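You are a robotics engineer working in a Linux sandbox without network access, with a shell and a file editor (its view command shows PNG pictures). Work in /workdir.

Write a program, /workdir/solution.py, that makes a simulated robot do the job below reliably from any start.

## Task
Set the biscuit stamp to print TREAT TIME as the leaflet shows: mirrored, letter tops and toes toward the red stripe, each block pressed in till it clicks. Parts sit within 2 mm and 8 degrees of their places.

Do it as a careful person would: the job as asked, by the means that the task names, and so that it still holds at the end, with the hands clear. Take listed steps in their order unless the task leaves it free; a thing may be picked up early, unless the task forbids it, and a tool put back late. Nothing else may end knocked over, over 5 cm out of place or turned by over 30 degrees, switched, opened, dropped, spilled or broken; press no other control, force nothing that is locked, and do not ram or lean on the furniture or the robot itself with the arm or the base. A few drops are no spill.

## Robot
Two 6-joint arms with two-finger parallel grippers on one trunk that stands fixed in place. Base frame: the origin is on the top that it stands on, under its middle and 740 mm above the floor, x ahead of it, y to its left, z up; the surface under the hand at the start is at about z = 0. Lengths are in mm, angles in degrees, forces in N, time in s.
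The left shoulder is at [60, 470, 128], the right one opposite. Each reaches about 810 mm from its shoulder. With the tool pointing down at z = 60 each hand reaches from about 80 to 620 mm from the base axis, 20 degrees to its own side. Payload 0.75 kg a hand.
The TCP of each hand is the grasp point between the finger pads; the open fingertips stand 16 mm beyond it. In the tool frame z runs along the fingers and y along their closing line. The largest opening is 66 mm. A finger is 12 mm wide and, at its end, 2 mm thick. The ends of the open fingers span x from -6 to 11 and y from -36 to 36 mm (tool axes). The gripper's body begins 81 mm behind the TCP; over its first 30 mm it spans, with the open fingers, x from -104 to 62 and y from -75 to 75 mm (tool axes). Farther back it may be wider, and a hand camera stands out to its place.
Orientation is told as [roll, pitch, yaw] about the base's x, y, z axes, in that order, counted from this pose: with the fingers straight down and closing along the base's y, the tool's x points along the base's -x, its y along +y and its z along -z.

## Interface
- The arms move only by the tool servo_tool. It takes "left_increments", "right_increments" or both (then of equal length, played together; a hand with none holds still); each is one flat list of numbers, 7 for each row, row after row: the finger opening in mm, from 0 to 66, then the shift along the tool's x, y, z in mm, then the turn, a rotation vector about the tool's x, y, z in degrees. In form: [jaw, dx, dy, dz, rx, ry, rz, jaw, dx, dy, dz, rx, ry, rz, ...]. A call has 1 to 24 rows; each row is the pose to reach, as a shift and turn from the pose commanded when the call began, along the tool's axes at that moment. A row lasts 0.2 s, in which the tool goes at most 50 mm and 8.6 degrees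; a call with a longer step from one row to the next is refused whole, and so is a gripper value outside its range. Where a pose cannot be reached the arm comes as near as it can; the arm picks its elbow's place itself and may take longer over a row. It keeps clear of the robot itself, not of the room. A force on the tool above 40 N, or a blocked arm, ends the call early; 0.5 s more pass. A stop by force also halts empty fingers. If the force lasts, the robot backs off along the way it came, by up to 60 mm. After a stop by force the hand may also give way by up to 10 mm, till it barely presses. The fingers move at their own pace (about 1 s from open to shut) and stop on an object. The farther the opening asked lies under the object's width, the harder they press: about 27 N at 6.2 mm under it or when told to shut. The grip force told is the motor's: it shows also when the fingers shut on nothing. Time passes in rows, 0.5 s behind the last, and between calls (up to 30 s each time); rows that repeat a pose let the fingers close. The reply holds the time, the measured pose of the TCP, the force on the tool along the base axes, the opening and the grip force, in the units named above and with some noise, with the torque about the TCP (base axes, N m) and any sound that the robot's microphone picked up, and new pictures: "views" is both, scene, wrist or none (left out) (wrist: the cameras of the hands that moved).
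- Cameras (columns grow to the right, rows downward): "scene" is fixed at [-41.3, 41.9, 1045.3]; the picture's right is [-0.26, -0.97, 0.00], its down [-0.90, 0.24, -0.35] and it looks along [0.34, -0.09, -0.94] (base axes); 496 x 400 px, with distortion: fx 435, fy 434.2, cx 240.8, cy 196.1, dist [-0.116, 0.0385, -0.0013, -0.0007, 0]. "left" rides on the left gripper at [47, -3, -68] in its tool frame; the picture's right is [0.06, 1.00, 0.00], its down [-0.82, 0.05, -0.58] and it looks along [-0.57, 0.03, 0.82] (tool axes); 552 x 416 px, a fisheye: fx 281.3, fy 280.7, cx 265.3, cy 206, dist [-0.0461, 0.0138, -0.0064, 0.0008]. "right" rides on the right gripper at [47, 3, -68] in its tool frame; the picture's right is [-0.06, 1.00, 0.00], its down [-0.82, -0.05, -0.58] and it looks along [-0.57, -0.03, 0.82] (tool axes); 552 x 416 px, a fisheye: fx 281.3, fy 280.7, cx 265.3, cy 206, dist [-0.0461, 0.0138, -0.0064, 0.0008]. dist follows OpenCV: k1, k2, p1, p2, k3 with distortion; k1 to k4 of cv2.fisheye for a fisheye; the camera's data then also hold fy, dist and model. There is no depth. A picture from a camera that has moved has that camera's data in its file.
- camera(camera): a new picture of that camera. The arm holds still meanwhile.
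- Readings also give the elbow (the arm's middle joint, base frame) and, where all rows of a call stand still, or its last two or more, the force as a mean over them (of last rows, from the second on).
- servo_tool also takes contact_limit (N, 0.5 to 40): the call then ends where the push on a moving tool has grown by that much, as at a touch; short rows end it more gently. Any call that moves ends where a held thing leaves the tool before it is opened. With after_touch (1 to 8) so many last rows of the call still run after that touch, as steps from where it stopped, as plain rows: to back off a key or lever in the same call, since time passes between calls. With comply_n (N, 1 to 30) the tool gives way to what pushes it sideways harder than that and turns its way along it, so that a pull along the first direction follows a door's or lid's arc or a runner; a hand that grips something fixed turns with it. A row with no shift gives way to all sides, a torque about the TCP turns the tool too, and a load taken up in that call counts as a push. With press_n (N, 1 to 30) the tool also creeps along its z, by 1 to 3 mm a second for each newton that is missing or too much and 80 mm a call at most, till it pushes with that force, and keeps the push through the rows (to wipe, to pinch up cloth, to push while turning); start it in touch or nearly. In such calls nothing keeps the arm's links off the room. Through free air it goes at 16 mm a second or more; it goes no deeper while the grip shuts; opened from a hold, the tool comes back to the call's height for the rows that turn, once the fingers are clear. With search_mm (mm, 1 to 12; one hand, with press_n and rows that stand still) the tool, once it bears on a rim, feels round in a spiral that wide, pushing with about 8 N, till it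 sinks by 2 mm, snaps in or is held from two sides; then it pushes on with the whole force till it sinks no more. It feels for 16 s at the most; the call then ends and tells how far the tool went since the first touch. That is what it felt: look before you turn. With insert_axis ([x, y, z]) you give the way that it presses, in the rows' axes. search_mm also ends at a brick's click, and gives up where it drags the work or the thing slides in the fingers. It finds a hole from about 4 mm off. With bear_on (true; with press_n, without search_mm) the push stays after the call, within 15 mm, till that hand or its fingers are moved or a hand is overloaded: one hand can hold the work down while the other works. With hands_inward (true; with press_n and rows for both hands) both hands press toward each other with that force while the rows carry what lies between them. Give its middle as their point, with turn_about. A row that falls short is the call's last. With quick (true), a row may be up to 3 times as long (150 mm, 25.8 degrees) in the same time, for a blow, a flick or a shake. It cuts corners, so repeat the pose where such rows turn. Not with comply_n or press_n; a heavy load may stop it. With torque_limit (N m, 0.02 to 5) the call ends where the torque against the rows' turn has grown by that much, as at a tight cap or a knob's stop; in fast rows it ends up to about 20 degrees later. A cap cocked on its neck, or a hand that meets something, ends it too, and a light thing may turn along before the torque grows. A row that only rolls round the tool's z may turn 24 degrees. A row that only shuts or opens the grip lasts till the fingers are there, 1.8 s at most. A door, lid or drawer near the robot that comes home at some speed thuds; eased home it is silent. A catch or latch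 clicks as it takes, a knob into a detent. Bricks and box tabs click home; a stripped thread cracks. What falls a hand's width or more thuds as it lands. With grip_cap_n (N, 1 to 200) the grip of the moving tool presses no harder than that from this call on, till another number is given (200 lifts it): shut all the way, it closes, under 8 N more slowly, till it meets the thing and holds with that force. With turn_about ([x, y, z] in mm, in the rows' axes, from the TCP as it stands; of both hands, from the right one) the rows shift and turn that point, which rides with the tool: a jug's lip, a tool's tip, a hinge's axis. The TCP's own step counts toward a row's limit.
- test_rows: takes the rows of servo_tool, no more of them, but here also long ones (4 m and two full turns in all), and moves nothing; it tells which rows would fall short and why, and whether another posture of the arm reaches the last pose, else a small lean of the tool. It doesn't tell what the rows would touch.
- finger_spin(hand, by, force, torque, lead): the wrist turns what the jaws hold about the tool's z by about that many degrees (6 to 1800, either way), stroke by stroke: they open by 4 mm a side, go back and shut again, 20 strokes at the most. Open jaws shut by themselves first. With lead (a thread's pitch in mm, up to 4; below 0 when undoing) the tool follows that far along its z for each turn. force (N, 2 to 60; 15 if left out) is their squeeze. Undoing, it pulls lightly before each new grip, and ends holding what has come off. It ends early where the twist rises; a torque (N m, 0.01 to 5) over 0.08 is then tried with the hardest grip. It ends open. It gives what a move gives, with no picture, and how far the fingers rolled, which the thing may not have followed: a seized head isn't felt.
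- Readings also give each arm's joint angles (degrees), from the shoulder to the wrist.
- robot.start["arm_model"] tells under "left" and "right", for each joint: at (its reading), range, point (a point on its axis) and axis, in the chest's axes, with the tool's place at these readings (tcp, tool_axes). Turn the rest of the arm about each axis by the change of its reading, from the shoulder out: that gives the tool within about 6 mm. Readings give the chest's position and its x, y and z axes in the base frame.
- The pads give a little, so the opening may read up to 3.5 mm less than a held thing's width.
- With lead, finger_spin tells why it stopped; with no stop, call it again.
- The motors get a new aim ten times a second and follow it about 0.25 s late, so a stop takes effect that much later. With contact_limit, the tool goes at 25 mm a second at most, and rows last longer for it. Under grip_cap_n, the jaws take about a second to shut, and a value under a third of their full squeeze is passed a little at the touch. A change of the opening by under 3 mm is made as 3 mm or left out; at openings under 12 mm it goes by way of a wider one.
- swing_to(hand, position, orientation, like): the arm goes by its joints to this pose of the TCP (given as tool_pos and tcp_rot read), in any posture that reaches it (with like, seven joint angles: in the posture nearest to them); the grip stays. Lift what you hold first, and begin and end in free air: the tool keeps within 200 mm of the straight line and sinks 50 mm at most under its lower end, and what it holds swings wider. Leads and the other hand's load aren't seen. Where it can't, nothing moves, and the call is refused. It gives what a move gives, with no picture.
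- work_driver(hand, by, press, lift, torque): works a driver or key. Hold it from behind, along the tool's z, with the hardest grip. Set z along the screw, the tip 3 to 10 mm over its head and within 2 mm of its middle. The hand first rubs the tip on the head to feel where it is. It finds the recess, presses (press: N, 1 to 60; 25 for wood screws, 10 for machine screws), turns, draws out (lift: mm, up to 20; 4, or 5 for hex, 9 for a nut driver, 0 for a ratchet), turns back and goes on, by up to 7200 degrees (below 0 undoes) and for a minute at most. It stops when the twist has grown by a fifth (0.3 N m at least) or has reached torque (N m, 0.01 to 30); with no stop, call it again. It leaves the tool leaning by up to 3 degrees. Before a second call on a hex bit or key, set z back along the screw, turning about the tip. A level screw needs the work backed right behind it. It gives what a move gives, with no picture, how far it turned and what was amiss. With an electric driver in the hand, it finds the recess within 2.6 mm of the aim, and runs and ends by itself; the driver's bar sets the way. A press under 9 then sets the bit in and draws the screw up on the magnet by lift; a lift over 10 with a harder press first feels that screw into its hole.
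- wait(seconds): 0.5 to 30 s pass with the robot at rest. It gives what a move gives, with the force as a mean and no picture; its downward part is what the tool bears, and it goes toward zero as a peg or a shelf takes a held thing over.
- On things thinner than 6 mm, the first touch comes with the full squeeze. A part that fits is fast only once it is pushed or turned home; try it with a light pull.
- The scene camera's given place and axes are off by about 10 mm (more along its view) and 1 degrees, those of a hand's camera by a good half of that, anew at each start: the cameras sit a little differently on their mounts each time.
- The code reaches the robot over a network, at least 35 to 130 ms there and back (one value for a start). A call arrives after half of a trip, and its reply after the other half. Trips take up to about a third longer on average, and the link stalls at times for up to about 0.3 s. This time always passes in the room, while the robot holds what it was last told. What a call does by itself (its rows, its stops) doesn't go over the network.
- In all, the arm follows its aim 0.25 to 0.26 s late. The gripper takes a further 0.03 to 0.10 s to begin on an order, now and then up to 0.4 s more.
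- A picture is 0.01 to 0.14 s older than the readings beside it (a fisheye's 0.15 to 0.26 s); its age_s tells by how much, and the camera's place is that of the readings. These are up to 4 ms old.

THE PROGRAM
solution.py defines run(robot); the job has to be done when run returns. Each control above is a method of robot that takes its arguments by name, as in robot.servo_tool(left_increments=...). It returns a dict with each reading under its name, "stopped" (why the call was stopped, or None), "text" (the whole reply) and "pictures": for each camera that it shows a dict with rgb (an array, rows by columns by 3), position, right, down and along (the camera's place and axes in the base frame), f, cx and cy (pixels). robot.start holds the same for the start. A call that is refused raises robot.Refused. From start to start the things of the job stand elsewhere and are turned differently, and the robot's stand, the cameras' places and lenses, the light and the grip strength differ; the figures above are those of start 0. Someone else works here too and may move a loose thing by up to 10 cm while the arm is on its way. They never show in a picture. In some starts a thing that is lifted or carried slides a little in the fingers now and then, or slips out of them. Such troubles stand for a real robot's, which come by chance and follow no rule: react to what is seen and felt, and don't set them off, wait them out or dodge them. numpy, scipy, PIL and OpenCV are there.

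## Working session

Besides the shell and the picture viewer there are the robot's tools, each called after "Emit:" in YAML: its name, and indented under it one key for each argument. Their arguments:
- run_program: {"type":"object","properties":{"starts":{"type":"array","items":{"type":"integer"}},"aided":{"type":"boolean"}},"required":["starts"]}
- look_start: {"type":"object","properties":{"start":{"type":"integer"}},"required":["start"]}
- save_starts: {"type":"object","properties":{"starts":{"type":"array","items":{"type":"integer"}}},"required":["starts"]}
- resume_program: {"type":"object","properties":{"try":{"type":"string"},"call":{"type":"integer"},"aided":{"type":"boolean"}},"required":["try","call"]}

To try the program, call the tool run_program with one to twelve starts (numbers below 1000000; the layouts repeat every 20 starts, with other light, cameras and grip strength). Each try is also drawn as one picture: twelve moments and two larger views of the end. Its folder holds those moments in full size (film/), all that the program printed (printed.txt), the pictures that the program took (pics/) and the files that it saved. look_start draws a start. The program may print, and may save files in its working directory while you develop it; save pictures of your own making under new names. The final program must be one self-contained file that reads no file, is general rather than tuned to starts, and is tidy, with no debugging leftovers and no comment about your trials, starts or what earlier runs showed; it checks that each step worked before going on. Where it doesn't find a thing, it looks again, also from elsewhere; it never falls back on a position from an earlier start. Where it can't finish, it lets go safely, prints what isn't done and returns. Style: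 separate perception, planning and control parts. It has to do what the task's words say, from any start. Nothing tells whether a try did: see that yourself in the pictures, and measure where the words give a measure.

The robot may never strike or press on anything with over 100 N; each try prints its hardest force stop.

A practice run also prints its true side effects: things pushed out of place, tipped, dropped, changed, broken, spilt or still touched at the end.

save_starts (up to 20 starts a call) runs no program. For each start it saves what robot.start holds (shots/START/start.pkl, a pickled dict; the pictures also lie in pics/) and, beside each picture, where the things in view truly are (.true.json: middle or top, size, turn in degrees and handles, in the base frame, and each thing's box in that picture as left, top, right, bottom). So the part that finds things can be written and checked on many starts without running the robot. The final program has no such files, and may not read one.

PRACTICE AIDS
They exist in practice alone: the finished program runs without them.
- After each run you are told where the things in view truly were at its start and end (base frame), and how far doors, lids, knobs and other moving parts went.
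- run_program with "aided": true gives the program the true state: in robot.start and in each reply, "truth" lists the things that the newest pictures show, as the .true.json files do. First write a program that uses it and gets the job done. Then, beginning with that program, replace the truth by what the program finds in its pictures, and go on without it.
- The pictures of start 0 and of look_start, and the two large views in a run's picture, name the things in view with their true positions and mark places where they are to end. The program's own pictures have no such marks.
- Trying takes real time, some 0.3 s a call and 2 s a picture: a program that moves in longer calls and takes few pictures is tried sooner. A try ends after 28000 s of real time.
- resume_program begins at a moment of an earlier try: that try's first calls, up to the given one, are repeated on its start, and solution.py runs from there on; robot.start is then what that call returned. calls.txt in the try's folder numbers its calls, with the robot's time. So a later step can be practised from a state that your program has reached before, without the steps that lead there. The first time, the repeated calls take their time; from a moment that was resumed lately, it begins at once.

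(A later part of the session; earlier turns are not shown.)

```bash
cd /workdir && cat src/l_job.py
```

```text
# =============================================================================
# The job
# =============================================================================

# Views of the bar for the calibration, for the right arm: offset from its middle, yaw and lean.
CALIBRATION_VIEWS = (((0, -40, 170), 0, 0), ((0, -40, 120), 45, 0), ((0, -40, 100), 90, 0), ((0, -100, 90), 90, 0),
                     ((-20, -90, 150), -30, 0), ((-20, -60, 140), -80, 0), ((-60, -100, 110), 0, -20), ((20, -60, 130), 0, 30))
MAX_STEPS, MAX_SEARCHES, MAX_FAILURES = 300, 6, 8


class Job:
    def __init__(self, robot):
        self.robot = robot
        self.arms = [Arm(robot, hand) for hand in ("left", "right")]
        self.world = World([arm.kinematics.shoulder for arm in self.arms])
        self.unparked = list(self.arms)
        self.grasp = self.held = None
        self.clicked, self.searches = set(), 0

    # ---- getting about ----

    def travel(self, arm, posture, jaw):
        """Take an arm to a posture along a clear way."""
        hold = self.grasp.hold if self.grasp and self.grasp.arm is arm else None
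        for _ in range(2):
            path = route(self.world, arm.kinematics, arm.true_joints, posture, max(jaw, arm.opening), hold)
            if path is None:
                raise Trouble(f"there is no clear way for the {arm.hand} arm")
            if not arm.follow(path, jaw):
                raise Trouble(f"the {arm.hand} arm was stopped on its way")
            if np.abs(arm.true_joints - posture).max() < 2.5:
                return
        raise Trouble(f"the {arm.hand} arm didn't arrive")

    def park(self, arm):
        if arm in self.unparked:
            rest = tool_pose(arm.kinematics.shoulder * [1, 0.96, 0] + [170, 0, 250], -20 * arm.side)
            self.travel(arm, arm.kinematics.posture(rest), OPEN)
            self.unparked.remove(arm)

    def go(self, arm, posture, jaw=OPEN):
        """Travel, once the other arm is out of the way."""
        for other in self.arms:
            if other is not arm:
                self.park(other)
        self.unparked = [arm]
        self.travel(arm, posture, jaw)

    # ---- looking ----

    def scene_picture(self):
        for arm in self.arms:
            self.park(arm)
        return Picture(self.robot.camera(camera="scene")["pictures"]["scene"])

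    def find_bar(self):
        """Find the bar from afar, then calibrate both arms on close views of it."""
        picture = self.scene_picture()
        middle = inverse(picture.frame) @ level_pose(260, 0, 0)
        for place in bar_places(picture, middle, (200, 200), np.arange(-180, 180, 4), 3):
            self.world.bar = self.world.board = picture.frame @ place
            if all(self.calibrate_arm(arm) for arm in self.arms):
                return
        raise Trouble("the stamp bar wasn't found")

    def calibrate_arm(self, arm):
        world, calibration, pictures = self.world, arm.calibration, []
        calibration.views = []
        for offset, yaw, lean in CALIBRATION_VIEWS:
            position = world.bar[:3, 3] * [1, 1, 0] + np.array(offset) * [1, -arm.side, 1]
            posture = arm.kinematics.posture(tool_pose(position, -arm.side * yaw, lean))
            if arm.kinematics.room(posture) < 3 or world.clearance(arm.kinematics, posture, OPEN)[0] < 12:
                continue
            self.go(arm, posture)
            if not pictures:
                calibration.seen_mount = find_mount([arm.look()], arm.opening, arm.told_mount)
            picture = arm.look()
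            pictures.append(picture)
            fit = fit_bar(picture, inverse(picture.frame) @ world.bar, rough=25 if calibration.views else 70)
            trace("calview", arm.hand, untwist(inverse(world.bar) @ picture.frame @ fit.frame), fit.support, fit.count)
            if fit.support > 0.7:
                calibration.add(picture.joints, fit)
                world.bar = world.board = calibrate([other.calibration for other in self.arms], world.bar)
        if len(calibration.views) < 4:
            return False
        calibration.seen_mount = find_mount(pictures, arm.opening, arm.told_mount)
        world.bar = world.board = calibrate([other.calibration for other in self.arms], world.bar)
        trace("cal", arm.hand, calibration.values, world.bar[:3, 3], heading(world.bar[:3, 0]))
        return True

    def survey(self):
        """Look over the board and the table round it for blocks; each time from other places."""
        world, spread = self.world, np.random.default_rng(self.searches)
        for arm in sorted(self.arms, key=lambda arm: arm not in self.unparked):
            for x, y in ((-60, 90), (100, 90), (100, 270), (-60, 270)):
                place = world.board[:3, 3] + [x, y * arm.side, -20] + min(self.searches, 3) * spread.uniform(-30, 30, 3) * [1, 1, 0]
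                for _, posture in itertools.islice(viewpoints(world, [arm], place, 140), 1):
                    self.go(arm, posture)
                    note_spots(world, arm.look(), 450)
        if self.searches:
            note_spots(world, self.scene_picture(), 1400)
        self.searches += 1

    def inspect(self, block):
        """Take a close look at a place where there may be a block; each time from another side."""
        world = self.world
        for arm, posture in viewpoints(world, self.arms, block.position):
            tool = arm.kinematics.forward(posture)
            if all(angle_between(tool, earlier) > 50 for earlier in block.views):
                block.views.append(tool)
                self.go(arm, posture)
                picture = arm.look()
                note_blocks(world, picture, 220)
                if block.sighted is picture and len(block.views) < 4:
                    return
                break
        if block in world.blocks:
            world.blocks.remove(block)

    def look_at_load(self):
        """Measure how the block sits in the fingers, and read it; returns the picture."""
        grasp, block = self.grasp, self.held
        picture = grasp.arm.look()
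        if grasp.arm.opening < 10:
            raise Trouble("a block slipped out of the fingers")
        fit = fit_held(picture, grasp.hold)
        trace("held", picture, fit, grasp.hold)
        if fit.support > 0.55:
            grasp.hold = fit.frame
        block.frame = picture.tool @ grasp.hold
        fingers, picture.hidden = picture.hidden, picture.beyond_lens
        note_glyph(picture, block)
        picture.hidden, grasp.hold = fingers, inverse(picture.tool) @ block.frame
        return picture

    def look_at_bar(self, picture, filled):
        """The bar's pose as this picture has it."""
        world, camera = self.world, inverse(picture.frame)
        held = camera @ self.held.frame if self.held else None
        for rough in (0, 25, 110):
            fit = fit_bar(picture, camera @ world.bar, filled, held, rough)
            trace("bar", picture, fit, world.bar)
            if fit.support > 0.7 and fit.count > 40:
                return picture.frame @ fit.frame
        raise Trouble("the bar isn't where it was")

    # ---- handling ----

    def pick(self, block, grasp):
        """Look at the block from just above, and take it if the plan still holds."""
        world, arm = self.world, grasp.arm
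        planned = grasp.tool(block.frame)
        block.failures += 1
        block.missed.append(planned)
        self.go(arm, arm.kinematics.posture(shifted(planned, HOVER * Z)), grasp.opening)
        block.missed.pop()
        picture = arm.look()
        fit = refit(picture, block.frame)
        trace("refit", picture, fit, block.frame)
        if fit.rating > 0.6 and fit.support > 0.65:
            block.frame = levelled(fit.frame)
            note_glyph(picture, block)
        else:
            block.sure, block.glyph = False, None
        note_blocks(world, picture, 170)
        plan = plan_grasp(world, self.arms, [block]) if block.sure and block in world.blocks else None
        if plan is None:
            return
        grasp = plan[1]
        target = grasp.tool(block.frame)
        if grasp.arm is not arm or distance(target, planned) > 10 or angle_between(target, planned) > 12:
            return
        block.missed.append(target)
        if not (arm.line(shifted(target, 14 * Z), 8) and arm.line(target, 8)):
            raise Trouble("the fingers met something on their way down")
        arm.settle(target, 1.0, 2)
        trace("at", arm, target)
        if distance(arm.tool, target) > 4:
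            raise Trouble("the fingers didn't get round the block")
        arm.grip(0)
        trace("at", arm, target)
        if abs(arm.opening - grasp.width + 1.2) > 2.8:
            block.sure, block.glyph = False, None
            arm.grip(grasp.opening)
            raise Trouble("the fingers didn't close on the block")
        grasp.hold = shifted(grasp.hold, ((inverse(arm.tool) @ block.frame)[:3, 3] - grasp.hold[:3, 3]) * [1, 0, 1])
        world.blocks.remove(block)
        self.grasp, self.held = grasp, block
        block.failures, block.missed = block.failures - 1, []
        if not arm.line(shifted(target, HOVER * Z)):
            raise Trouble("the block couldn't be lifted")

    def put_away(self):
        """Put the held block into its pocket if it can go there, else set it down."""
        self.look_at_load()
        pocket = self.held.glyph and self.held.failures % 3 != 2 and plan_pocket(self.world, self.grasp, self.held.glyph)
        self.held.failures += 1
        if pocket:
            self.insert(*pocket)
        else:
            self.set_down()

    def set_down(self):
        world, grasp, block, arm = self.world, self.grasp, self.held, self.grasp.arm
        plan = plan_set_down(world, self.arms, grasp, block, arm.tool)
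        if plan is None:
            raise Trouble("there is no place to set a block down")
        trace("setdown", plan)
        hold = grasp.hold
        self.go(arm, arm.kinematics.posture(shifted(plan.tool, HOVER * Z)), 0)
        picture = self.look_at_load()
        cover_block(picture, picture.hidden, inverse(picture.frame) @ block.frame, 6)
        note_blocks(world, picture, 170)
        if distance(hold, grasp.hold) > 2.5 or angle_between(hold, grasp.hold) > 5 or not has_room(world, grasp, plan.tool, None)[0] \
                or any(distance(other.frame, plan.frame) < 35 for other in world.blocks):
            return
        if not (arm.line(shifted(plan.tool, 10 * Z), 8) and arm.line(plan.tool, 5)):
            raise Trouble("the block met something on its way down")
        trace("at", arm, plan.tool)
        block.frame = shifted(plan.frame, (arm.tool[:3, 3] - plan.tool[:3, 3]) * [1, 1, 0])
        block.failures -= 1
        world.blocks.append(block)
        self.let_go()

    def let_go(self):
        arm, opening = self.grasp.arm, self.grasp.opening
        self.grasp = self.held = None
        arm.grip(opening)
        arm.line(shifted(arm.tool, HOVER * Z))

    def insert(self, index, place):
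        world, grasp, block, arm = self.world, self.grasp, self.held, self.grasp.arm
        self.go(arm, arm.kinematics.posture(shifted(grasp.tool(world.bar @ place), ABOVE_SEAT * Z)), 0)
        hold = grasp.hold
        picture = self.look_at_load()
        bar = self.look_at_bar(picture, world.filled)
        if distance(bar @ place, world.bar @ place) > 6:
            world.bar = level_pose(*bar[:2, 3], heading(bar[:3, 0]), bar[2, 3])
            return
        if block.glyph != ROW[index] or angle_between(hold, grasp.hold) > 10 or not plan_pocket(world, grasp, block.glyph):
            return
        seated = pose((bar @ place)[:3, 3], turn(heading(bar[:3, 0]) * Z) @ place[:3, :3])
        aside = 0.6 * ((index - 1 in world.filled) - (index + 1 in world.filled)) * bar[:3, 0]
        target = grasp.tool(seated)
        arm.sounds.clear()
        for height, shift in ((27, aside), (19, aside), (10, aside), (3, 0)):
            goal = shifted(target, height * Z + shift)
            if not arm.line(goal, 5):
                raise Trouble("the block met something on its way into the bar")
            if height > 5:
                arm.settle(goal, 0.6, 2)
            trace("at", arm, goal)
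        for _ in range(3):
            arm.press(22, 2, search_mm=3)
            trace("at", arm, target)
            if arm.tool[2, 3] < target[2, 3] + 3.5:
                break
        else:
            raise Trouble("the block didn't go into its pocket")
        if not self.heard_click(arm):
            arm.press(30, 8)
            trace("at", arm, target)
        world.filled.add(index)
        self.let_go()
        if self.heard_click(arm):
            self.clicked.add(index)
        self.check_seat(arm, index)

    @staticmethod
    def heard_click(arm):
        return any("snap" in sound or "click" in sound for sound in arm.sounds)

    def check_seat(self, arm, index):
        """See that the right block stands in the pocket, and press it home if it hasn't clicked."""
        world = self.world
        picture = arm.look()
        seated = self.look_at_bar(picture, world.filled) @ seat(index)
        found = read_glyph(picture, inverse(picture.frame) @ seated)
        trace("seat", picture, seated, index, found, index in self.clicked)
        if index not in self.clicked:
            self.press_home(arm, index, seated)

    def press_home(self, arm, index, seated):
        """Press on a block's top with the shut fingers."""
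        top = pose(carry(seated, GLYPH[1][2] * Z), arm.tool[:3, :3]) @ pose(-FINGER_END)
        arm.line(shifted(top, 12 * Z))
        arm.grip(0)
        arm.line(shifted(top, 3 * Z), 5)
        arm.settle(shifted(top, 3 * Z), 0.8, 2)
        arm.sounds.clear()
        arm.press(30, 12)
        trace("at", arm, top)
        for _ in range(8):
            if self.heard_click(arm) or arm.reply["stopped"]:
                break
        if self.heard_click(arm):
            self.clicked.add(index)
        arm.line(shifted(top, 20 * Z))

    def recover(self):
        """After trouble: get the hand up, and note a block that it has lost."""
        for arm in self.unparked:
            if self.world.clearance(arm.kinematics, arm.true_joints, arm.opening)[0] < 25:
                arm.line(shifted(arm.tool, HOVER * Z))
        if self.grasp:
            arm = self.grasp.arm
            arm.look()
            if arm.opening < 10:
                self.world.blocks.append(Block(pose(np.r_[(arm.tool @ self.grasp.hold)[:2, 3], 22])))
                self.grasp = self.held = None

    # ---- the whole ----

    def step(self):
        """Do the next thing; returns False when there is nothing left to try."""
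        world = self.world
        if self.held:
            self.put_away()
            return True
        sure = [block for block in world.blocks if block.sure]
        if len(sure) + len(world.filled) >= len(ROW) and not any(block.glyph is None and not block.sure and block.failures for block in world.blocks):
            world.blocks = sure
        doubtful = [block for block in world.blocks if not block.sure]
        if doubtful:
            here = self.unparked[0].tool if self.unparked else world.bar
            self.inspect(min(doubtful, key=lambda block: distance(block.frame, here)))
            return True
        plan = plan_grasp(world, self.arms, [block for block in sure if block.failures < MAX_FAILURES])
        if plan:
            trace("plan", *plan)
            self.pick(*plan)
        elif self.searches < MAX_SEARCHES:
            self.survey()
        else:
            return False
        return True

    def work(self):
        for _ in range(MAX_STEPS):
            trace("state", self)
            try:
                if len(self.world.filled) == len(ROW) or not self.step():
                    return
            except Trouble as trouble:
                trace("TROUBLE", trouble)
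                print(f"Trying again: {trouble}.")
                self.recover()

    def finish(self):
        for arm in self.arms:
            self.park(arm)
        left = [f"{index + 1} ({glyph})" for index, glyph in enumerate(ROW) if index not in self.clicked]
        print("Not done: no block has clicked into pocket " + ", ".join(left) + "." if left else "The stamp is set.")


def run(robot):
    job = Job(robot)
    trace("start", robot.start)
    try:
        job.find_bar()
        job.work()
    except (Trouble, robot.Refused) as trouble:
        print(f"Giving up: {trouble}.")
    job.finish()
```

```bash
cd /workdir && cat src/a_head.py src/b_models.py src/c_picture.py src/d_bar.py
```

```text
"""Set the biscuit stamp to print TREAT TIME.

Parts of this file: geometry and part models, perception, arm calibration,
planning, control, and the job itself (run).  Lengths are in mm, angles in degrees.
"""
import itertools

import cv2
import numpy as np
from scipy.optimize import least_squares

# =============================================================================
# Geometry
# =============================================================================

X, Y, Z = np.eye(3)
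FINGERS_DOWN = np.diag([-1.0, 1.0, -1.0])


def turn(vector):
    """Rotation matrix of a rotation vector."""
    return cv2.Rodrigues(np.radians(np.asarray(vector, float)))[0]


def turn_vector(matrix):
    """Rotation vector of a rotation matrix."""
    skew = np.array([matrix[2, 1] - matrix[1, 2], matrix[0, 2] - matrix[2, 0], matrix[1, 0] - matrix[0, 1]]) / 2
    sine, cosine = np.linalg.norm(skew), (np.trace(matrix) - 1) / 2
    if cosine < -0.9:
        return np.degrees(cv2.Rodrigues(np.ascontiguousarray(matrix))[0].ravel())
    return np.degrees(skew * (np.arctan2(sine, cosine) / sine if sine > 1e-12 else 1.0))


def pose(position=(0, 0, 0), rotation=None):
    """A 4 x 4 pose, or a stack of them."""
    position, rotation = np.asarray(position, float), np.eye(3) if rotation is None else rotation
    result = np.zeros(np.broadcast_shapes(position.shape[:-1], rotation.shape[:-2]) + (4, 4))
    result[..., :3, :3], result[..., :3, 3], result[..., 3, 3] = rotation, position, 1.0
    return result


def twist(six):
    """Pose from a shift and a rotation vector."""
    return pose(six[:3], turn(six[3:]))


def untwist(frame):
    return np.r_[frame[:3, 3], turn_vector(frame[:3, :3])]


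def inverse(frame):
    return pose(-frame[:3, :3].T @ frame[:3, 3], frame[:3, :3].T)


def carry(frame, points):
    """Points moved by a pose, or by each of a stack of poses."""
    if frame.ndim == 2:
        return np.asarray(points, float) @ frame[:3, :3].T + frame[:3, 3]
    return points @ np.swapaxes(frame[:, :3, :3], 1, 2) + frame[:, None, :3, 3]


def shifted(frame, shift):
    return pose(frame[..., :3, 3] + shift, frame[..., :3, :3])


def unit(vectors):
    return vectors / (np.linalg.norm(vectors, axis=-1, keepdims=True) + 1e-12)


def nearest_rotation(matrix):
    u, _, v = np.linalg.svd(matrix)
    return u @ v


def heading(vector):
    return np.degrees(np.arctan2(vector[..., 1], vector[..., 0]))


def wrap(angle):
    return (angle + 180) % 360 - 180


def distance(a, b):
    return float(np.linalg.norm(a[:3, 3] - b[:3, 3]))


def angle_between(a, b):
    return float(np.linalg.norm(turn_vector(a[:3, :3].T @ b[:3, :3])))


def box_corners(low, high):
    return np.array(list(itertools.product(*zip(low, high))), float)


def tool_pose(position, yaw, lean=0.0):
    """Fingers down, turned by yaw; a positive lean lifts the side of the hand camera."""
    return pose(position, turn(yaw * Z) @ FINGERS_DOWN @ turn(lean * Y))


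# =============================================================================
# The parts
# =============================================================================

# Bar frame: x along the row of pockets, y toward the red stripe, z up, origin on the middle of its top.
PITCH, POCKET, POCKET_DEPTH = 18.0, (14.75, 20.8), 8.0
BAR_HALF, STRIPE_FROM, BAR_TOP, BOARD_TOP = (113.0, 19.0), 13.4, 43.0, 12.0
BAR = ((-116, -22, -31), (116, 22, 0))
# The board, the cradle on it and the room that the leaflets stand in, in the frame of the bar in its cradle.
BOARD, CRADLE = ((-320, -108, -60), (320, 212, -31)), ((-131, -31, -31), (131, 31, -22))
LEAFLET_FACE, BEHIND_BOARD = pose([0, 220, -BAR_TOP], turn(-25 * X)), ((-600, 295, -60), (600, 600, 230))
# The leaflet's row as seen from above, left to right with the stripe on top.
ROW = ("paw", "E", "M", "I", "T", "bone", "T", "A", "E", "R", "T", "paw")

# Block frame: as the bar's when the block is set; origin in the middle of its head.
HEAD = (np.array([-8.5, -12.0, -7.5]), np.array([8.5, 12.0, 7.5]))
FOOT = (np.array([-6.9, -10.0, -14.5]), np.array([6.9, 10.0, -7.5]))
GLYPH = (np.array([-6.8, -9.6, 7.5]), np.array([6.8, 9.6, 10.5]))
BLOCK = (np.array([-8.5, -12.0, -14.5]), np.array([8.5, 12.0, 10.5]))
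HEAD_ROUND, FOOT_ROUND = 0.6, 1.1


class Block:
    """A loose block.  Unless it is `sure`, only its place is known; once its glyph is read, y points to that one's top."""

    def __init__(self, frame, sure=False):
        self.frame, self.sure, self.glyph, self.failures = frame, sure, None, 0
        self.views, self.sighted, self.missed = [], None, []

    @property
    def position(self):
        return self.frame[:3, 3]


def pocket_x(index):
    return (index - (len(ROW) - 1) / 2) * PITCH


def seat(index):
    """Pose, in the bar's frame, of a block that is set."""
    return pose([pocket_x(index), 0, -HEAD[0][2]])


# =============================================================================
# Perception
# =============================================================================

class Picture:
    """One picture with its lens.  `frame` is the best known pose of the camera in the base frame."""

    def __init__(self, data):
        self.rgb = np.ascontiguousarray(np.asarray(data["rgb"])[..., :3], dtype=np.float32)
        self.smooth = cv2.GaussianBlur(self.rgb, (0, 0), 0.7)
        self.size = np.array(self.rgb.shape[1::-1])
        self.focal = np.array([data["f"], data.get("fy", data["f"])], float)
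        self.centre = np.array([data["cx"], data["cy"]], float)
        self.fisheye = data.get("model") == "fisheye"
        self.dist = np.asarray(data.get("dist", np.zeros(5)), float)
        axes = np.array([data["right"], data["down"], data["along"]], float).T
        self.told = pose(data["position"], nearest_rotation(axes))
        self.frame = self.told
        self.hidden = np.zeros(self.rgb.shape[:2], np.uint8)
        if self.fisheye:
            self.hidden[:] = 1
            cv2.circle(self.hidden, tuple(int(c) for c in self.size // 2), int(0.5 * self.size[0]), 0, -1)
        self.beyond_lens = self.hidden.copy()

    def project(self, points):
        """Pixels of points given in the camera's frame."""
        k, flat, depth = self.dist, points[..., :2], points[..., 2:]
        if self.fisheye:
            radius = np.linalg.norm(flat, axis=-1, keepdims=True) + 1e-9
            theta = np.arctan2(radius, depth)
            t2 = np.minimum(theta * theta, 2.0)
            return flat * (theta * (1 + t2 * (k[0] + t2 * (k[1] + t2 * (k[2] + t2 * k[3])))) / radius) \
                * self.focal + self.centre
        flat = flat / np.maximum(depth, 1e-3)
        a, b = flat[..., 0], flat[..., 1]
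        r2 = a * a + b * b
        gain = 1 + r2 * (k[0] + r2 * (k[1] + r2 * k[4]))
        bent = np.stack([a * gain + 2 * k[2] * a * b + k[3] * (r2 + 2 * a * a),
                         b * gain + k[2] * (r2 + 2 * b * b) + 2 * k[3] * a * b], -1)
        return bent * self.focal + self.centre

    def pixels(self, points):
        """Pixels of points given in the base frame."""
        return self.project(carry(inverse(self.frame), points))

    def rays(self, pixels):
        """Directions, in the camera's frame, of pixels."""
        pixels = np.asarray(pixels, float).reshape(-1, 1, 2)
        lens = np.array([[self.focal[0], 0, self.centre[0]], [0, self.focal[1], self.centre[1]], [0, 0, 1]])
        undo = cv2.fisheye.undistortPoints if self.fisheye else cv2.undistortPoints
        flat = undo(pixels, lens, self.dist).reshape(-1, 2)
        return unit(np.c_[flat, np.ones(len(flat))])

    def on_level(self, pixels, height):
        """Where the rays of pixels meet a level plane."""
        rays, eye = self.rays(pixels) @ self.frame[:3, :3].T, self.frame[:3, 3]
        return eye + rays * ((height - eye[2]) / np.minimum(rays[:, 2:], -1e-3))

    def sample(self, pixels, image=None):
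        image = self.smooth if image is None else image
        pixels = np.asarray(pixels, np.float32)
        return cv2.remap(image, pixels[..., 0], pixels[..., 1], cv2.INTER_LINEAR, borderMode=cv2.BORDER_REPLICATE)

    def shows(self, pixels, hidden=None, rim=3):
        hidden = self.hidden if hidden is None else hidden
        inside = ((pixels >= rim) & (pixels < self.size - 1 - rim)).all(-1)
        index = np.clip(np.rint(pixels), 0, self.size - 1).astype(int)
        return inside & (hidden[index[..., 1], index[..., 0]] == 0)

    def cover(self, mask, points, margin=0):
        """Mark the outline of a convex body (points in the camera's frame) in a mask."""
        if (points[:, 2] > -0.5 * np.linalg.norm(points, axis=1)).all():
            hull = cv2.convexHull(np.rint(self.project(points)).astype(np.int32))
            cv2.fillConvexPoly(mask, hull, 1)
            if margin:
                cv2.polylines(mask, [hull], True, 1, 2 * margin + 1)

    def flatten(self, plane, xs, ys):
        """The picture as it lies on the xy plane of a frame (given in the camera's frame), and what shows."""
        grid = np.stack([*np.meshgrid(xs, ys), np.zeros((len(ys), len(xs)))], -1)
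        pixels = self.project(carry(plane, grid))
        return self.sample(pixels), self.shows(pixels)


class Edges:
    """Points on the edges of a model, each with the edge's direction and the side that faces outward."""

    def __init__(self, lines, spacing):
        points, along, outward, line_of = [], [], [], []
        for number, (start, end, out) in enumerate(lines):
            start, end = np.asarray(start, float), np.asarray(end, float)
            count = max(2, round(np.linalg.norm(end - start) / spacing))
            for share in (np.arange(count) + 0.5) / count:
                points.append(start + share * (end - start))
                along.append(unit(end - start))
                outward.append(out)
                line_of.append(number)
        self.points, self.along = np.array(points), np.array(along)
        self.outward, self.line = np.array(outward, float), np.array(line_of)

    def in_picture(self, picture, frame, chosen=slice(None)):
        """Pixels of the points and the edges' outward normals in the picture."""
        points = self.points[chosen]
        pixels = picture.project(carry(frame, points))
        along = unit(picture.project(carry(frame, points + 0.1 * self.along[chosen])) - pixels)
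        normals = along[:, ::-1] * [-1, 1]
        out = picture.project(carry(frame, points + 0.1 * self.outward[chosen])) - pixels
        return pixels, normals * np.where((normals * out).sum(1) < 0, -1, 1)[:, None]


def find_steps(picture, pixels, normals, reach, strength):
    """Along each normal, the offset and size of the best step; strength() rates colour gradients."""
    offsets = np.arange(-np.ceil(2 * reach) - 2, np.ceil(2 * reach) + 3) / 2
    colours = picture.sample(pixels[:, None] + offsets[None, :, None] * normals[:, None])
    size = strength(colours[:, 2:] - colours[:, :-2], colours[:, 1:-1])
    inner = size[:, 1:-1]
    peaks = np.where((inner >= size[:, :-2]) & (inner >= size[:, 2:]), inner, 0)
    best = (np.sqrt(np.maximum(peaks, 0)) / (1 + 0.7 * (offsets[2:-2] / reach) ** 2)).argmax(1)
    rows = np.arange(len(best))
    before, top, after = size[rows, best], size[rows, best + 1], size[rows, best + 2]
    refined = np.clip(0.25 * (before - after) / np.minimum(before - 2 * top + after, -1e-6), -0.25, 0.25)
    return offsets[best + 2] + refined, peaks[rows, best]


class Fit:
    """A model's pose in the camera's frame and how well the picture bears it out."""

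    def __init__(self, frame, support=0.0, count=0, information=None):
        self.frame, self.support, self.count, self.information = frame, support, count, information


def fit_edges(picture, edges, frame, visible, strength, floor, reaches, prior, spread):
    """Move a model until its edges lie on the picture's.

    visible(frame) picks the edge points that show; the pose is held toward `prior`
    with `spread` (mm and degrees about the model's own axes).
    """
    stiffness = np.diag(1 / np.asarray(spread, float) ** 2)
    nudges = [twist(1e-2 * step) for step in np.eye(6)]
    for reach in reaches:
        chosen = np.flatnonzero(visible(frame))
        if len(chosen) < 12:
            return Fit(frame)
        points = edges.points[chosen]
        pixels, normals = edges.in_picture(picture, frame, chosen)
        offset, size = find_steps(picture, pixels, normals, reach, strength)
        found = size > floor
        slope = np.stack([((picture.project(carry(frame @ nudge, points)) - pixels) * normals).sum(1) / 1e-2
                          for nudge in nudges], 1)
        drift, step = untwist(inverse(prior) @ frame), np.zeros(6)
        for scale in (0.7 * reach, 0.4 * reach, max(0.25 * reach, 0.4)):
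            weight = found / (1 + ((offset - slope @ step) / scale) ** 2) ** 2 / max(0.5, 0.3 * reach) ** 2
            information = (slope.T * weight) @ slope
            step = np.linalg.solve(information + stiffness, (slope.T * weight) @ offset - stiffness @ drift)
        frame = frame @ twist(step)
    good = found & (np.abs(offset - slope @ step) < 0.8)
    return Fit(frame, good.mean(), int(good.sum()), information)


# ---- the bar ----------------------------------------------------------------

def bar_edges():
    lines = []
    (w, h), (half_x, half_y) = np.array(POCKET) / 2, BAR_HALF
    for index in range(len(ROW)):
        x = pocket_x(index)
        for side in (-1, 1):
            lines.append(([x + side * w, -h + 1.5, 0], [x + side * w, h - 1.5, 0], -side * X))
            lines.append(([x - w + 1.5, side * h, 0], [x + w - 1.5, side * h, 0], -side * Y))
    lines.append(([-half_x + 2, -half_y, 0], [half_x - 2, -half_y, 0], -Y))
    lines.append(([-half_x + 2, STRIPE_FROM, 0], [half_x - 2, STRIPE_FROM, 0], Y))
    for side in (-1, 1):
        for _ in range(2):
            lines.append(([side * half_x, -half_y + 1, 0], [side * half_x, STRIPE_FROM - 1, 0], side * X))
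    return Edges(lines, 3.0)


BAR_EDGES = bar_edges()


def blue_falls(gradient, colour):
    """The grey frame is bluer than the wood, the stripe and the board around it."""
    return -gradient[..., 2] / (colour[..., 2].max(1, keepdims=True) + 25)


def redness(rgb):
    return (rgb[..., 0] - 1.6 * rgb[..., 1] + 0.6 * rgb[..., 2]) / (rgb.sum(-1) / 3 + 20)


def bar_pattern(xs, ys):
    """How blue and how red the bar's top is, seen straight from above."""
    x, y = np.meshgrid(xs, ys)
    top = (np.abs(x) < BAR_HALF[0]) & (np.abs(y) < BAR_HALF[1])
    pockets = (np.abs(x % PITCH - PITCH / 2) < POCKET[0] / 2) & (np.abs(y) < POCKET[1] / 2) & (np.abs(x) < 6 * PITCH)
    stripe = top & (y > STRIPE_FROM)
    return np.stack([top & ~pockets & ~stripe, stripe], -1).astype(np.float32)


def bar_places(picture, guess, span, yaws, count):
    """Likely poses of the bar (camera frame) on the level of `guess`, within `span` of it."""
    cell = 1.5
    half = np.array([84, 18])
    pattern = cv2.GaussianBlur(bar_pattern(*(np.arange(-n, n + 1) * cell for n in half)), (0, 0), 1.2)
    pattern -= pattern.mean((0, 1))
    room = np.ceil(np.array(span) / cell).astype(int)
    places = []
    for yaw in yaws:
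        plane = guess @ pose(rotation=turn(yaw * Z))
        flat, shown = picture.flatten(plane, *(np.arange(-n, n + 1) * cell for n in half + room))
        blue = flat[..., 2] / (cv2.blur(flat[..., 2], (31, 31)) + 10)
        cues = np.stack([np.clip(blue - 1, -0.6, 0.8), np.clip(redness(flat) - 0.25, 0, 0.6) * 2], -1)
        match = cv2.matchTemplate((cues * shown[..., None]).astype(np.float32), pattern, cv2.TM_CCORR)
        peaks = np.argwhere((match == cv2.dilate(match, np.ones((5, 5), np.uint8))) & (match > 0.7 * match.max()))
        places += [(match[r, c], plane @ pose([(c - room[0]) * cell, (r - room[1]) * cell, 0])) for r, c in peaks]
    places.sort(key=lambda place: -place[0])
    return [frame for _, frame in places[:count]]


def fit_bar(picture, guess, filled=(), held=None, rough=0):
    """Pose of the bar in the camera's frame, from a guess; set blocks and a held one hide parts of it."""
    hidden = picture.hidden.copy()
    if held is not None:
        cover_block(picture, hidden, held, 4)

    def refine(start, reaches, spread):
        mask = hidden.copy()
        for index in filled:
            for box in (HEAD, GLYPH):
                picture.cover(mask, carry(start @ seat(index), box_corners(*box)), 2)

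        def visible(frame):
            points = carry(frame, BAR_EDGES.points)
            steep = np.abs(unit(points) @ frame[:3, 2]) > 0.3
            return steep & picture.shows(picture.project(points), mask)

        scale = picture.focal[0] / np.linalg.norm(carry(start, BAR_EDGES.points), axis=1).min()
        reaches = [max(1.5, scale * mm) for mm in reaches]
        return fit_edges(picture, BAR_EDGES, start, visible, blue_falls, 0.035, reaches, start, spread)

    if rough:
        fits = [refine(start, (5, 5, 4, 3, 2, 1.5, 1, 0.5), (20, 20, 20, 4, 4, 4))
                for start in bar_places(picture, guess, (rough, rough), np.arange(-9, 10, 3), 5)]
        if not fits:
            return Fit(guess)
        guess = max(fits, key=lambda fit: fit.count).frame
        fits = [refine(guess @ pose(step * PITCH * X), (2, 1.2, 0.7), (6, 6, 6, 2, 2, 2)) for step in (0, -1, 1)]
        guess = max(fits, key=lambda fit: 2 * fit.count - fit.count / max(fit.support, 0.01)).frame
    fit = refine(guess, (3, 2, 1.2, 0.7), (6, 6, 6, 2, 2, 2))
    return refine(fit.frame, (0.7, 0.5), (6, 6, 6, 2, 2, 2))
```

```bash
cd /workdir && cat src/e_fingers.py src/f_blocks.py src/g_glyph.py src/g_stock.py
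```

```text
# ---- the fingers ------------------------------------------------------------

# Outline of the finger on the +y side when the jaws are shut (tool frame): its end, outer ridge and inner edge.
FINGER_LINES = (((8.7, 0.0, 16.0), (-1.6, 0.0, 16.1), 8),
                ((8.7, 0.8, 16.0), (16.2, 17.25, -22.0), 25),
                ((-1.6, 0.0, 16.1), (-22.0, 5.55, -42.0), 25))
FINGER_END = np.array([3.5, 0.0, 16.0])


def finger_outline(opening):
    points = np.vstack([np.add(a, np.linspace(0.1, 0.9, count)[:, None] * np.subtract(b, a))
                        for a, b, count in FINGER_LINES]) + opening / 2 * Y
    return np.vstack([points, points * [1, -1, 1]])


def find_mount(pictures, opening, told):
    """Pose of the hand camera in the tool frame, from where the fingers show in its pictures."""
    ridges = 0
    for picture in pictures:
        slopes = [cv2.Sobel(picture.smooth, cv2.CV_32F, *order) for order in ((1, 0), (0, 1))]
        ridges = ridges + np.minimum(sum((slope * slope).sum(-1) for slope in slopes), 120.0 ** 2) ** 0.25
    lens, outline = pictures[0], finger_outline(opening)
    across = np.arange(-13, 13.1, 1.0)
    shifts = np.array(list(itertools.product(across, across, np.arange(-30, 30.1, 2.0)))) @ told[:3, :3].T
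    for blur, cell in ((2.0, 0.4), (1.0, 0.15), (0.6, 0.0)):
        image = cv2.GaussianBlur(ridges, (0, 0), blur) - cv2.GaussianBlur(ridges, (0, 0), 4 * blur + 2)
        scores = np.concatenate([lens.sample(lens.project(carry(inverse(told), outline - part[:, None])), image).mean(1)
                                 for part in np.array_split(shifts, 8)])
        best = shifts[scores.argmax()]
        shifts = best + cell * np.array(list(itertools.product(range(-4, 5), repeat=3)))
    return shifted(told, best)


def cover_fingers(picture, mount, opening):
    """Mark the parts of a hand camera's picture that the fingers hide."""
    (apex, corner, _), (ridge, knee, _), (_, inner, _) = (map(np.array, line) for line in FINGER_LINES)
    knee, inner = ridge + 1.25 * (knee - ridge), corner + 1.3 * (inner - corner)
    path = [inner, corner, apex, ridge, knee, (24, 34, -36), (24, 70, -36), (-30, 70, -60)]
    path = np.vstack([np.linspace(a, b, 8) for a, b in zip(path, path[1:] + path[:1])]) + opening / 2 * Y
    for side in (1, -1):
        outline = np.rint(picture.project(carry(inverse(mount), path * [1, side, 1]))).astype(np.int32)
        cv2.fillPoly(picture.hidden, [outline], 1)
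        cv2.polylines(picture.hidden, [outline], True, 1, 5)


# ---- the blocks -------------------------------------------------------------

def hits_box(eye, through, box, beyond):
    """Whether rays from the eye through points meet a box, before those points or beyond them too."""
    rays = through - eye
    rays[np.abs(rays) < 1e-9] = 1e-9
    a, b = (box[0] - eye) / rays, (box[1] - eye) / rays
    enter, leave = np.minimum(a, b).max(1), np.maximum(a, b).min(1)
    return (enter < leave) & (beyond | (enter < 1))


class BlockEdges(Edges):
    """The edges of a block's head and foot, which are a little rounded."""

    def __init__(self, spacing):
        lines, faces, radii = [], [], []
        for (low, high), radius in ((HEAD, HEAD_ROUND), (FOOT, FOOT_ROUND)):
            middle, half = (low + high) / 2, (high - low) / 2 - radius
            for along, a, b in ((X, Y, Z), (Y, X, Z), (Z, X, Y)):
                for first, second in itertools.product((a, -a), (b, -b)):
                    if low is HEAD[0] or second[2] < 1:
                        centre, reach = middle + half * (first + second), (half - 0.7) * along
                        lines.append((centre - reach, centre + reach, first + second))
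                        faces.append((first, second))
                        radii.append(radius)
        super().__init__(lines, spacing)
        self.core, self.faces, self.radius = self.points, np.array(faces)[self.line], np.array(radii)[self.line, None]

    def seen_from(self, frame):
        """Set the points on the rounded edges for this view; returns which are outline and which creases."""
        eye = inverse(frame)[:3, 3]
        facing = ((eye - self.core)[:, None] * self.faces).sum(-1) > 0
        rim = facing[:, 0] != facing[:, 1]
        across = unit(np.cross(self.along, eye - self.core))
        across *= np.sign((across * self.outward).sum(1, keepdims=True))
        across = np.where(rim[:, None], across, unit(self.outward))
        self.points = self.core + self.radius * across
        outside = self.points + 0.8 * across
        outline = rim & ~np.any([hits_box(eye, outside, box, True) for box in (HEAD, FOOT, GLYPH)], 0)
        self.unhidden = facing.any(1) & ~np.any([hits_box(eye, outside, box, False) for box in (HEAD, FOOT)], 0)
        return outline, self.unhidden & ~rim


BLOCK_EDGES = BlockEdges(1.2)


def cover_block(picture, mask, frame, margin=0):
    for box in (HEAD, FOOT, GLYPH):
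        picture.cover(mask, carry(frame, box_corners(*box)), margin)


def pale_falls(gradient, colour):
    """A block is redder than the board and bluer than the wood."""
    level = colour.max(1, keepdims=True) + 25
    return np.maximum(-gradient[..., 0] / level[..., 0], -gradient[..., 2] / level[..., 2])


def fit_block(picture, frame, reaches, spread, hidden=None, prior=None):
    """Pose of a block in the camera's frame from its outline; reaches are in mm."""
    def visible(frame):
        outline, _ = BLOCK_EDGES.seen_from(frame)
        return outline & picture.shows(picture.project(carry(frame, BLOCK_EDGES.points)), hidden)

    scale = picture.focal[0] / np.linalg.norm(frame[:3, 3])
    return fit_edges(picture, BLOCK_EDGES, frame, visible, pale_falls, 0.03, [max(1.2, scale * mm) for mm in reaches],
                     frame if prior is None else prior, spread)


def paleness(rgb):
    return np.log(np.minimum(rgb[..., 0], 1.25 * rgb[..., 2]) + 15)


def find_spots(picture, within):
    """Places of pale spots of a block's size that the camera sees from above, at most `within` from it."""
    cell, height, eye = 2.5, 22.0, picture.frame[:3, 3]
    xs, ys = (np.arange(max(low, middle - within), min(high, middle + within), cell)
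              for middle, low, high in zip(eye, (-120, -680), (680, 680)))
    flat, shown = picture.flatten(inverse(picture.frame) @ pose(height * Z), xs, ys)
    pale = cv2.GaussianBlur(paleness(flat), (0, 0), 0.8)
    ground = cv2.morphologyEx(pale, cv2.MORPH_OPEN, cv2.getStructuringElement(cv2.MORPH_ELLIPSE, (19, 19)))
    rise = cv2.GaussianBlur((pale - ground) * shown, (0, 0), 2.2)
    rows, columns = np.nonzero((rise == cv2.dilate(rise, np.ones((13, 13), np.uint8))) & (rise > 0.3) & shown)
    spots = np.c_[xs[columns], ys[rows], np.full(len(rows), height)]
    reach = np.linalg.norm(spots - eye, axis=1)
    return spots[(reach < within) & (eye[2] - height > 0.4 * reach)]


# How a block can rest: its rotation at yaw 0, the height of its origin, and the yaws that look different.
RESTS = {"flat": (turn(-90 * Y), 8.5, 360), "on edge": (turn(90 * X), 12.0, 360),
         "upright": (np.eye(3), 14.5, 180), "inverted": (turn(180 * X), 10.5, 180)}
COARSE_EDGES = BlockEdges(2.5)
RESTING_SPREAD = np.array([4.0, 4.0, 1.3, 1.0, 1.0, 8.0])


def rest_of(frame):
    """The name of the rest that is nearest to a pose."""
    axis = np.abs(frame[2, :3]).argmax()
    return ("flat", "on edge", "upright" if frame[2, 2] > 0 else "inverted")[axis]


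def levelled(frame):
    """A block's pose with its tilt from the nearest rest taken out."""
    axis = np.abs(frame[2, :3]).argmax()
    up = frame[:3, axis] * np.sign(frame[2, axis])
    return pose(frame[:3, 3], turn(unit(np.cross(up, Z)) * np.degrees(np.arccos(min(up[2], 1.0)))) @ frame[:3, :3])


def fit_resting(picture, frame, reaches):
    """A block's pose in the base frame, held near its level and its rest."""
    spread = np.sqrt(np.kron(np.eye(2), frame[:3, :3].T ** 2) @ RESTING_SPREAD ** 2)
    fit = fit_block(picture, inverse(picture.frame) @ frame, reaches, spread)
    fit.rating = rate_block(picture, fit.frame) if fit.count else -1.0
    fit.frame = picture.frame @ fit.frame
    return fit


def rate_block(picture, frame, hidden=None):
    """How well a block at this pose (camera frame) explains the picture: near 1 if it does."""
    middle, scale = picture.project(frame[:3, 3]), picture.focal[0] / np.linalg.norm(frame[:3, 3])
    low, high = (np.clip(middle + way * 30 * scale, 0, picture.size).astype(int) for way in (-1, 1))
    window, eye = np.s_[low[1]:high[1], low[0]:high[0]], inverse(frame)[:3, 3]
    body, glyph, seams = np.zeros((3, *picture.hidden.shape), np.uint8)
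    for mask, box in ((body, HEAD), (body, FOOT), (glyph, GLYPH)):
        picture.cover(mask, carry(frame, box_corners(*box)))
    outline, crease = BLOCK_EDGES.seen_from(frame)
    for line in np.unique(BLOCK_EDGES.line[BLOCK_EDGES.unhidden]):
        ends = BLOCK_EDGES.points[BLOCK_EDGES.unhidden & (BLOCK_EDGES.line == line)][[0, -1]]
        cv2.polylines(seams, [np.rint(picture.project(carry(frame, ends))).astype(np.int32)], False, 1, int(1.5 * scale) + 2)
    if eye[2] < HEAD[0][2]:
        picture.cover(seams, carry(frame, box_corners(HEAD[0], HEAD[1] * [1, 1, -1])), 2)
    body, glyph, seams, colour = body[window], glyph[window], seams[window], picture.smooth[window]
    shown = (picture.hidden if hidden is None else hidden)[window] == 0
    if eye[2] < HEAD[1][2]:
        glyph = glyph & ~body

    def grown(mask, pixels):
        return cv2.dilate(mask, np.ones((3, 3), np.uint8), iterations=int(pixels)) > 0

    inside = ~grown(1 - body | glyph, 2) & shown
    if inside.sum() < 20:
        return -1.0
    around, area = grown(body, 5 * scale) & ~grown(body, 1) & shown, body.sum()
    pale = paleness(colour)
    cream = np.median(colour[inside & (pale >= np.percentile(pale[inside], 60))], 0)
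    tint = np.log((colour[..., 0] + 5) / (colour[..., 2] + 5) * (cream[2] + 5) / (cream[0] + 5))
    shade, red = pale - paleness(cream), np.clip((redness(colour) - redness(cream) - 0.17) / 0.1, 0, 1)
    creamy = (tint > -0.12) & (tint < 0.2 - 0.35 * shade)
    busy = np.hypot(*np.gradient(pale)) > 0.06
    marked = (glyph > 0) & shown
    faults = (1 - creamy[inside].mean(),
              2 * (around & creamy & (shade > -0.35)).sum() / area,
              3 * (busy & inside & (seams == 0)).sum() / area,
              2 * (red * (shade < -0.7))[(around | inside) & ~grown(glyph, 2)].sum() / area,
              max(0, marked.sum() - 4 * (shade[marked] < -0.6).sum()) / area)
    pixels, normals = BLOCK_EDGES.in_picture(picture, frame, outline)
    weight = picture.shows(pixels, hidden) * np.linalg.norm(
        np.cross(unit(BLOCK_EDGES.points[outline] - eye), BLOCK_EDGES.along[outline]), axis=1)
    _, size = find_steps(picture, pixels, normals, 1.0, pale_falls)
    edges = (weight * np.minimum(size / 0.05, 1)).sum() / (weight.sum() + 1)
    rate_block.parts = (edges, *faults)
    return float(edges - sum(faults))


def shows_whole(picture, position):
    """Whether nothing hides a block at this place."""
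    ring = np.array([turn(angle * Z) @ X for angle in range(0, 360, 30)]) * 15
    centre = carry(inverse(picture.frame), position)
    return bool(picture.shows(picture.project(np.vstack([centre, centre + ring]))).all())


def identify(picture, spot, levels):
    """The best fit of a resting block to the pale spot at this place."""
    camera = inverse(picture.frame)
    pixel = picture.pixels(spot)
    scale = picture.focal[0] / np.linalg.norm(carry(camera, spot))
    blurred = np.log(cv2.GaussianBlur(picture.rgb[..., ::2], (0, 0), 0.7 * scale) + 25)
    slopes = np.dstack([cv2.Sobel(blurred, cv2.CV_32F, *order, scale=scale / 8) for order in ((1, 0), (0, 1))])
    shifts = scale * np.array(list(itertools.product(np.arange(-10, 10.1, 1.25), repeat=2)))
    guesses = []
    for level, (rotation, height, period) in itertools.product(levels, RESTS.values()):
        middle = picture.on_level(pixel, level + height)[0]
        scored = []
        for yaw in range(0, period, 10):
            frame = camera @ pose(middle, turn(yaw * Z) @ rotation)
            outline, crease = COARSE_EDGES.seen_from(frame)
            pixels, normals = COARSE_EDGES.in_picture(picture, frame, outline | crease)
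            slope, outline = picture.sample(pixels + shifts[:, None], slopes), outline[outline | crease]
            rise = slope[..., :2] * normals[:, :1] + slope[..., 2:] * normals[:, 1:]
            fall = np.where(outline, np.maximum(0, -rise.min(-1)), np.abs(rise[..., 0]))
            scores = (fall / (fall + 0.08)) @ np.where(outline, 1, 0.6) / (outline.sum() + 0.3 * (~outline).sum())
            scored.append((scores.max(), yaw, pixel + shifts[scores.argmax()]))
        for before, (score, yaw, place), after in zip(scored[-1:] + scored, scored, scored[1:] + scored[:1]):
            if score >= max(before[0], after[0]):
                guesses.append((score, pose(picture.on_level(place, level + height)[0], turn(yaw * Z) @ rotation)))
    guesses.sort(key=lambda guess: -guess[0])
    fits = [fit_resting(picture, frame, (1.5, 1.2, 0.8, 0.5)) for _, frame in guesses[:5 + 5 * len(levels)]]
    identify.fits = fits
    return max(fits, key=lambda fit: fit.rating)


def refit(picture, frame):
    """The best fit of a resting block near the pose that it is thought to have."""
    fits = []
    for shift in itertools.product((0, -4, 4), (0, -4, 4), (0,)):
        fits.append(fit_resting(picture, shifted(frame, shift), (3, 2, 1.2, 0.8, 0.5)))
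        if fits[-1].rating > 0.88:
            break
    return max(fits, key=lambda fit: fit.rating)


def fit_held(picture, hold):
    """Pose, in the tool frame, of the block between the fingers; it may have slid or turned on the pads."""
    camera = inverse(picture.frame) @ picture.tool

    def fit_from(start, reaches, spread):
        spread = np.sqrt(np.kron(np.eye(2), start[:3, :3].T ** 2) @ np.array(spread) ** 2)
        fit = fit_block(picture, camera @ start, reaches, spread, picture.beyond_lens)
        fit.rating = rate_block(picture, fit.frame, picture.beyond_lens) + fit.support if fit.count else -1.0
        fit.frame = inverse(camera) @ fit.frame
        return fit

    best = fit_from(hold, (2, 1.5, 1, 0.5), (1.5, 1, 1.5, 0.5, 1.5, 0.5))
    if best.support < 0.8:
        for x, z, angle in itertools.product((-4, 0, 4), (-3, 1, 5), (-16, 0, 16)):
            start = pose(hold[:3, 3] + [x, 0, z], turn(angle * Y) @ hold[:3, :3])
            fit = fit_from(start, (3, 2.5, 2, 1.2, 0.8, 0.5), (3, 1, 3, 0.5, 8, 0.5))
            if fit.rating > best.rating + 0.1:
                best = fit
    return best


# ---- the glyphs -------------------------------------------------------------

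# As they stand on the blocks (mirrored), top toward +y: strokes, and discs as (x, y, radius).
STROKE = 1.6
GLYPH_STROKES = {
    "I": [[(0, 9), (0, -9)]],
    "T": [[(0, 9), (0, -9)], [(-5.7, 9), (5.7, 9)]],
    "E": [[(-5.7, 9), (5.7, 9), (5.7, -9), (-5.7, -9)], [(5.7, 0), (-3, 0)]],
    "M": [[(-5.7, -9), (-5.7, 9), (0, -3), (5.7, 9), (5.7, -9)]],
    "A": [[(-5.7, -9), (0, 9), (5.7, -9)], [(-3.8, -3), (3.8, -3)]],
    "R": [[(5.7, -9), (5.7, 9), (-3, 9), (-5.7, 6.2), (-5.7, 2.8), (-3, 0), (5.7, 0)], [(0, 0), (-5.7, -9)]],
    "bone": [[(-0.9, 6), (-0.9, -6)], [(0.9, 6), (0.9, -6)]],
    "paw": []}
GLYPH_DISCS = {"bone": [(x, y, 2.7) for x in (-2.6, 2.6) for y in (-6.7, 6.7)],
               "paw": [(0, -3.5, 3.9), (-5.3, 2.7, 1.8), (5.3, 2.7, 1.8), (-2, 6.6, 1.8), (2, 6.6, 1.8)]}
SYMMETRIC = ("I", "bone")
HALF_TURN = pose(rotation=turn(180 * Z))


def glyph_image(name, eye, half, cell):
    """What a raised glyph hides of the head's top, seen from an eye in the block's frame."""
    fine = cell / 4
    image = np.zeros(4 * (2 * half[::-1] + 1), np.uint8)
    for z in np.linspace(GLYPH[0][2], GLYPH[1][2], 7):
        gain = (eye[2] - GLYPH[0][2]) / (eye[2] - z)

        def place(points):
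            return np.rint((eye[:2] + (np.array(points) - eye[:2]) * gain) / fine + 4 * half + 1.5).astype(np.int32)

        for stroke in GLYPH_STROKES[name]:
            cv2.polylines(image, [place(stroke)], False, 255, round(STROKE / fine))
        for x, y, radius in GLYPH_DISCS.get(name, ()):
            cv2.circle(image, tuple(map(int, place((x, y)))), round(radius / fine), 255, -1)
    return cv2.GaussianBlur(cv2.resize(image, None, fx=0.25, fy=0.25, interpolation=cv2.INTER_AREA), (0, 0), 0.35 / cell)


def read_glyph(picture, frame):
    """The glyph on a block (camera frame) and whether it stands half a turn round; None unless that is clear."""
    cell, half, play = 0.25, np.array([30, 44]), 6
    matches = []
    for turned in (False, True):
        view = frame @ HALF_TURN if turned else frame
        eye = inverse(view)[:3, 3]
        flat, shown = picture.flatten(view @ pose(GLYPH[0][2] * Z), *(np.arange(-n, n + 1) * cell for n in half + play))
        if eye[2] < 0.55 * np.linalg.norm(eye) or shown[play:-play, play:-play].mean() < 0.9:
            return None
        green = flat[..., 1]
        dark = np.clip((0.8 - green / np.percentile(green[play:-play, play:-play], 90)) / 0.35, 0, 1).astype(np.float32)
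        for name in GLYPH_STROKES:
            if not (turned and name in SYMMETRIC):
                image = glyph_image(name, eye, half, cell).astype(np.float32)
                matches.append((cv2.matchTemplate(dark, image, cv2.TM_CCOEFF_NORMED).max(), name, turned))
    matches.sort(reverse=True)
    read_glyph.matches = matches
    return matches[0][1:] if matches[0][0] > 0.7 and matches[0][0] - matches[1][0] > 0.08 else None


# ---- keeping stock of the loose blocks ----------------------------------------

def note_glyph(picture, block):
    """Read a block's glyph, if the picture shows it."""
    found = read_glyph(picture, inverse(picture.frame) @ block.frame)
    trace("glyph", picture, block, found)
    if found:
        block.glyph, block.frame = found[0], block.frame @ HALF_TURN if found[1] else block.frame
    return found is not None


def block_at(picture, blocks, spot):
    """The block, if any, that a pale spot in this picture belongs to."""
    eye = picture.frame[:3, 3]
    misses = [np.linalg.norm(np.cross(block.position - eye, unit(spot - eye))) for block in blocks]
    return blocks[int(np.argmin(misses))] if blocks and min(misses) < 20 else None


def loose_spots(world, picture, within):
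    """Pale spots that aren't part of the bar, the leaflet or the robot."""
    camera = inverse(picture.frame) @ world.bar
    picture.cover(picture.hidden, carry(camera, box_corners(*BAR)), 1)
    for index in world.filled:
        picture.cover(picture.hidden, carry(camera @ seat(index), box_corners(*BLOCK)), 3)
    spots = find_spots(picture, within)
    return spots[world.distances(spots, blocks=[]) > 4] if len(spots) else spots


def note_spots(world, picture, within):
    """Add the spots of a picture from afar as blocks that still need a close look."""
    for spot in loose_spots(world, picture, within):
        if block_at(picture, world.blocks, spot) is None:
            world.blocks.append(Block(pose(spot)))


def note_blocks(world, picture, within):
    """Identify what a close picture shows, apart from the blocks that are known already."""
    for spot in loose_spots(world, picture, within):
        known = block_at(picture, world.blocks, spot)
        if known is not None and known.sure:
            continue
        fit = identify(picture, spot, world.levels(spot))
        trace("identify", picture, fit, spot)
        if fit.rating > 0.75 and shows_whole(picture, fit.frame[:3, 3]):
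            block = Block(levelled(fit.frame), sure=True)
            note_glyph(picture, block)
            world.blocks = [other for other in world.blocks if other is not known
                            and distance(other.frame, block.frame) > (15 if other.sure else 25)] + [block]
        elif known is not None and (fit.rating > 0.3 or not shows_whole(picture, spot)):
            known.frame, known.sighted = pose(spot), picture
        elif known is None and fit.rating > 0.4:
            world.blocks.append(Block(pose(spot)))
```

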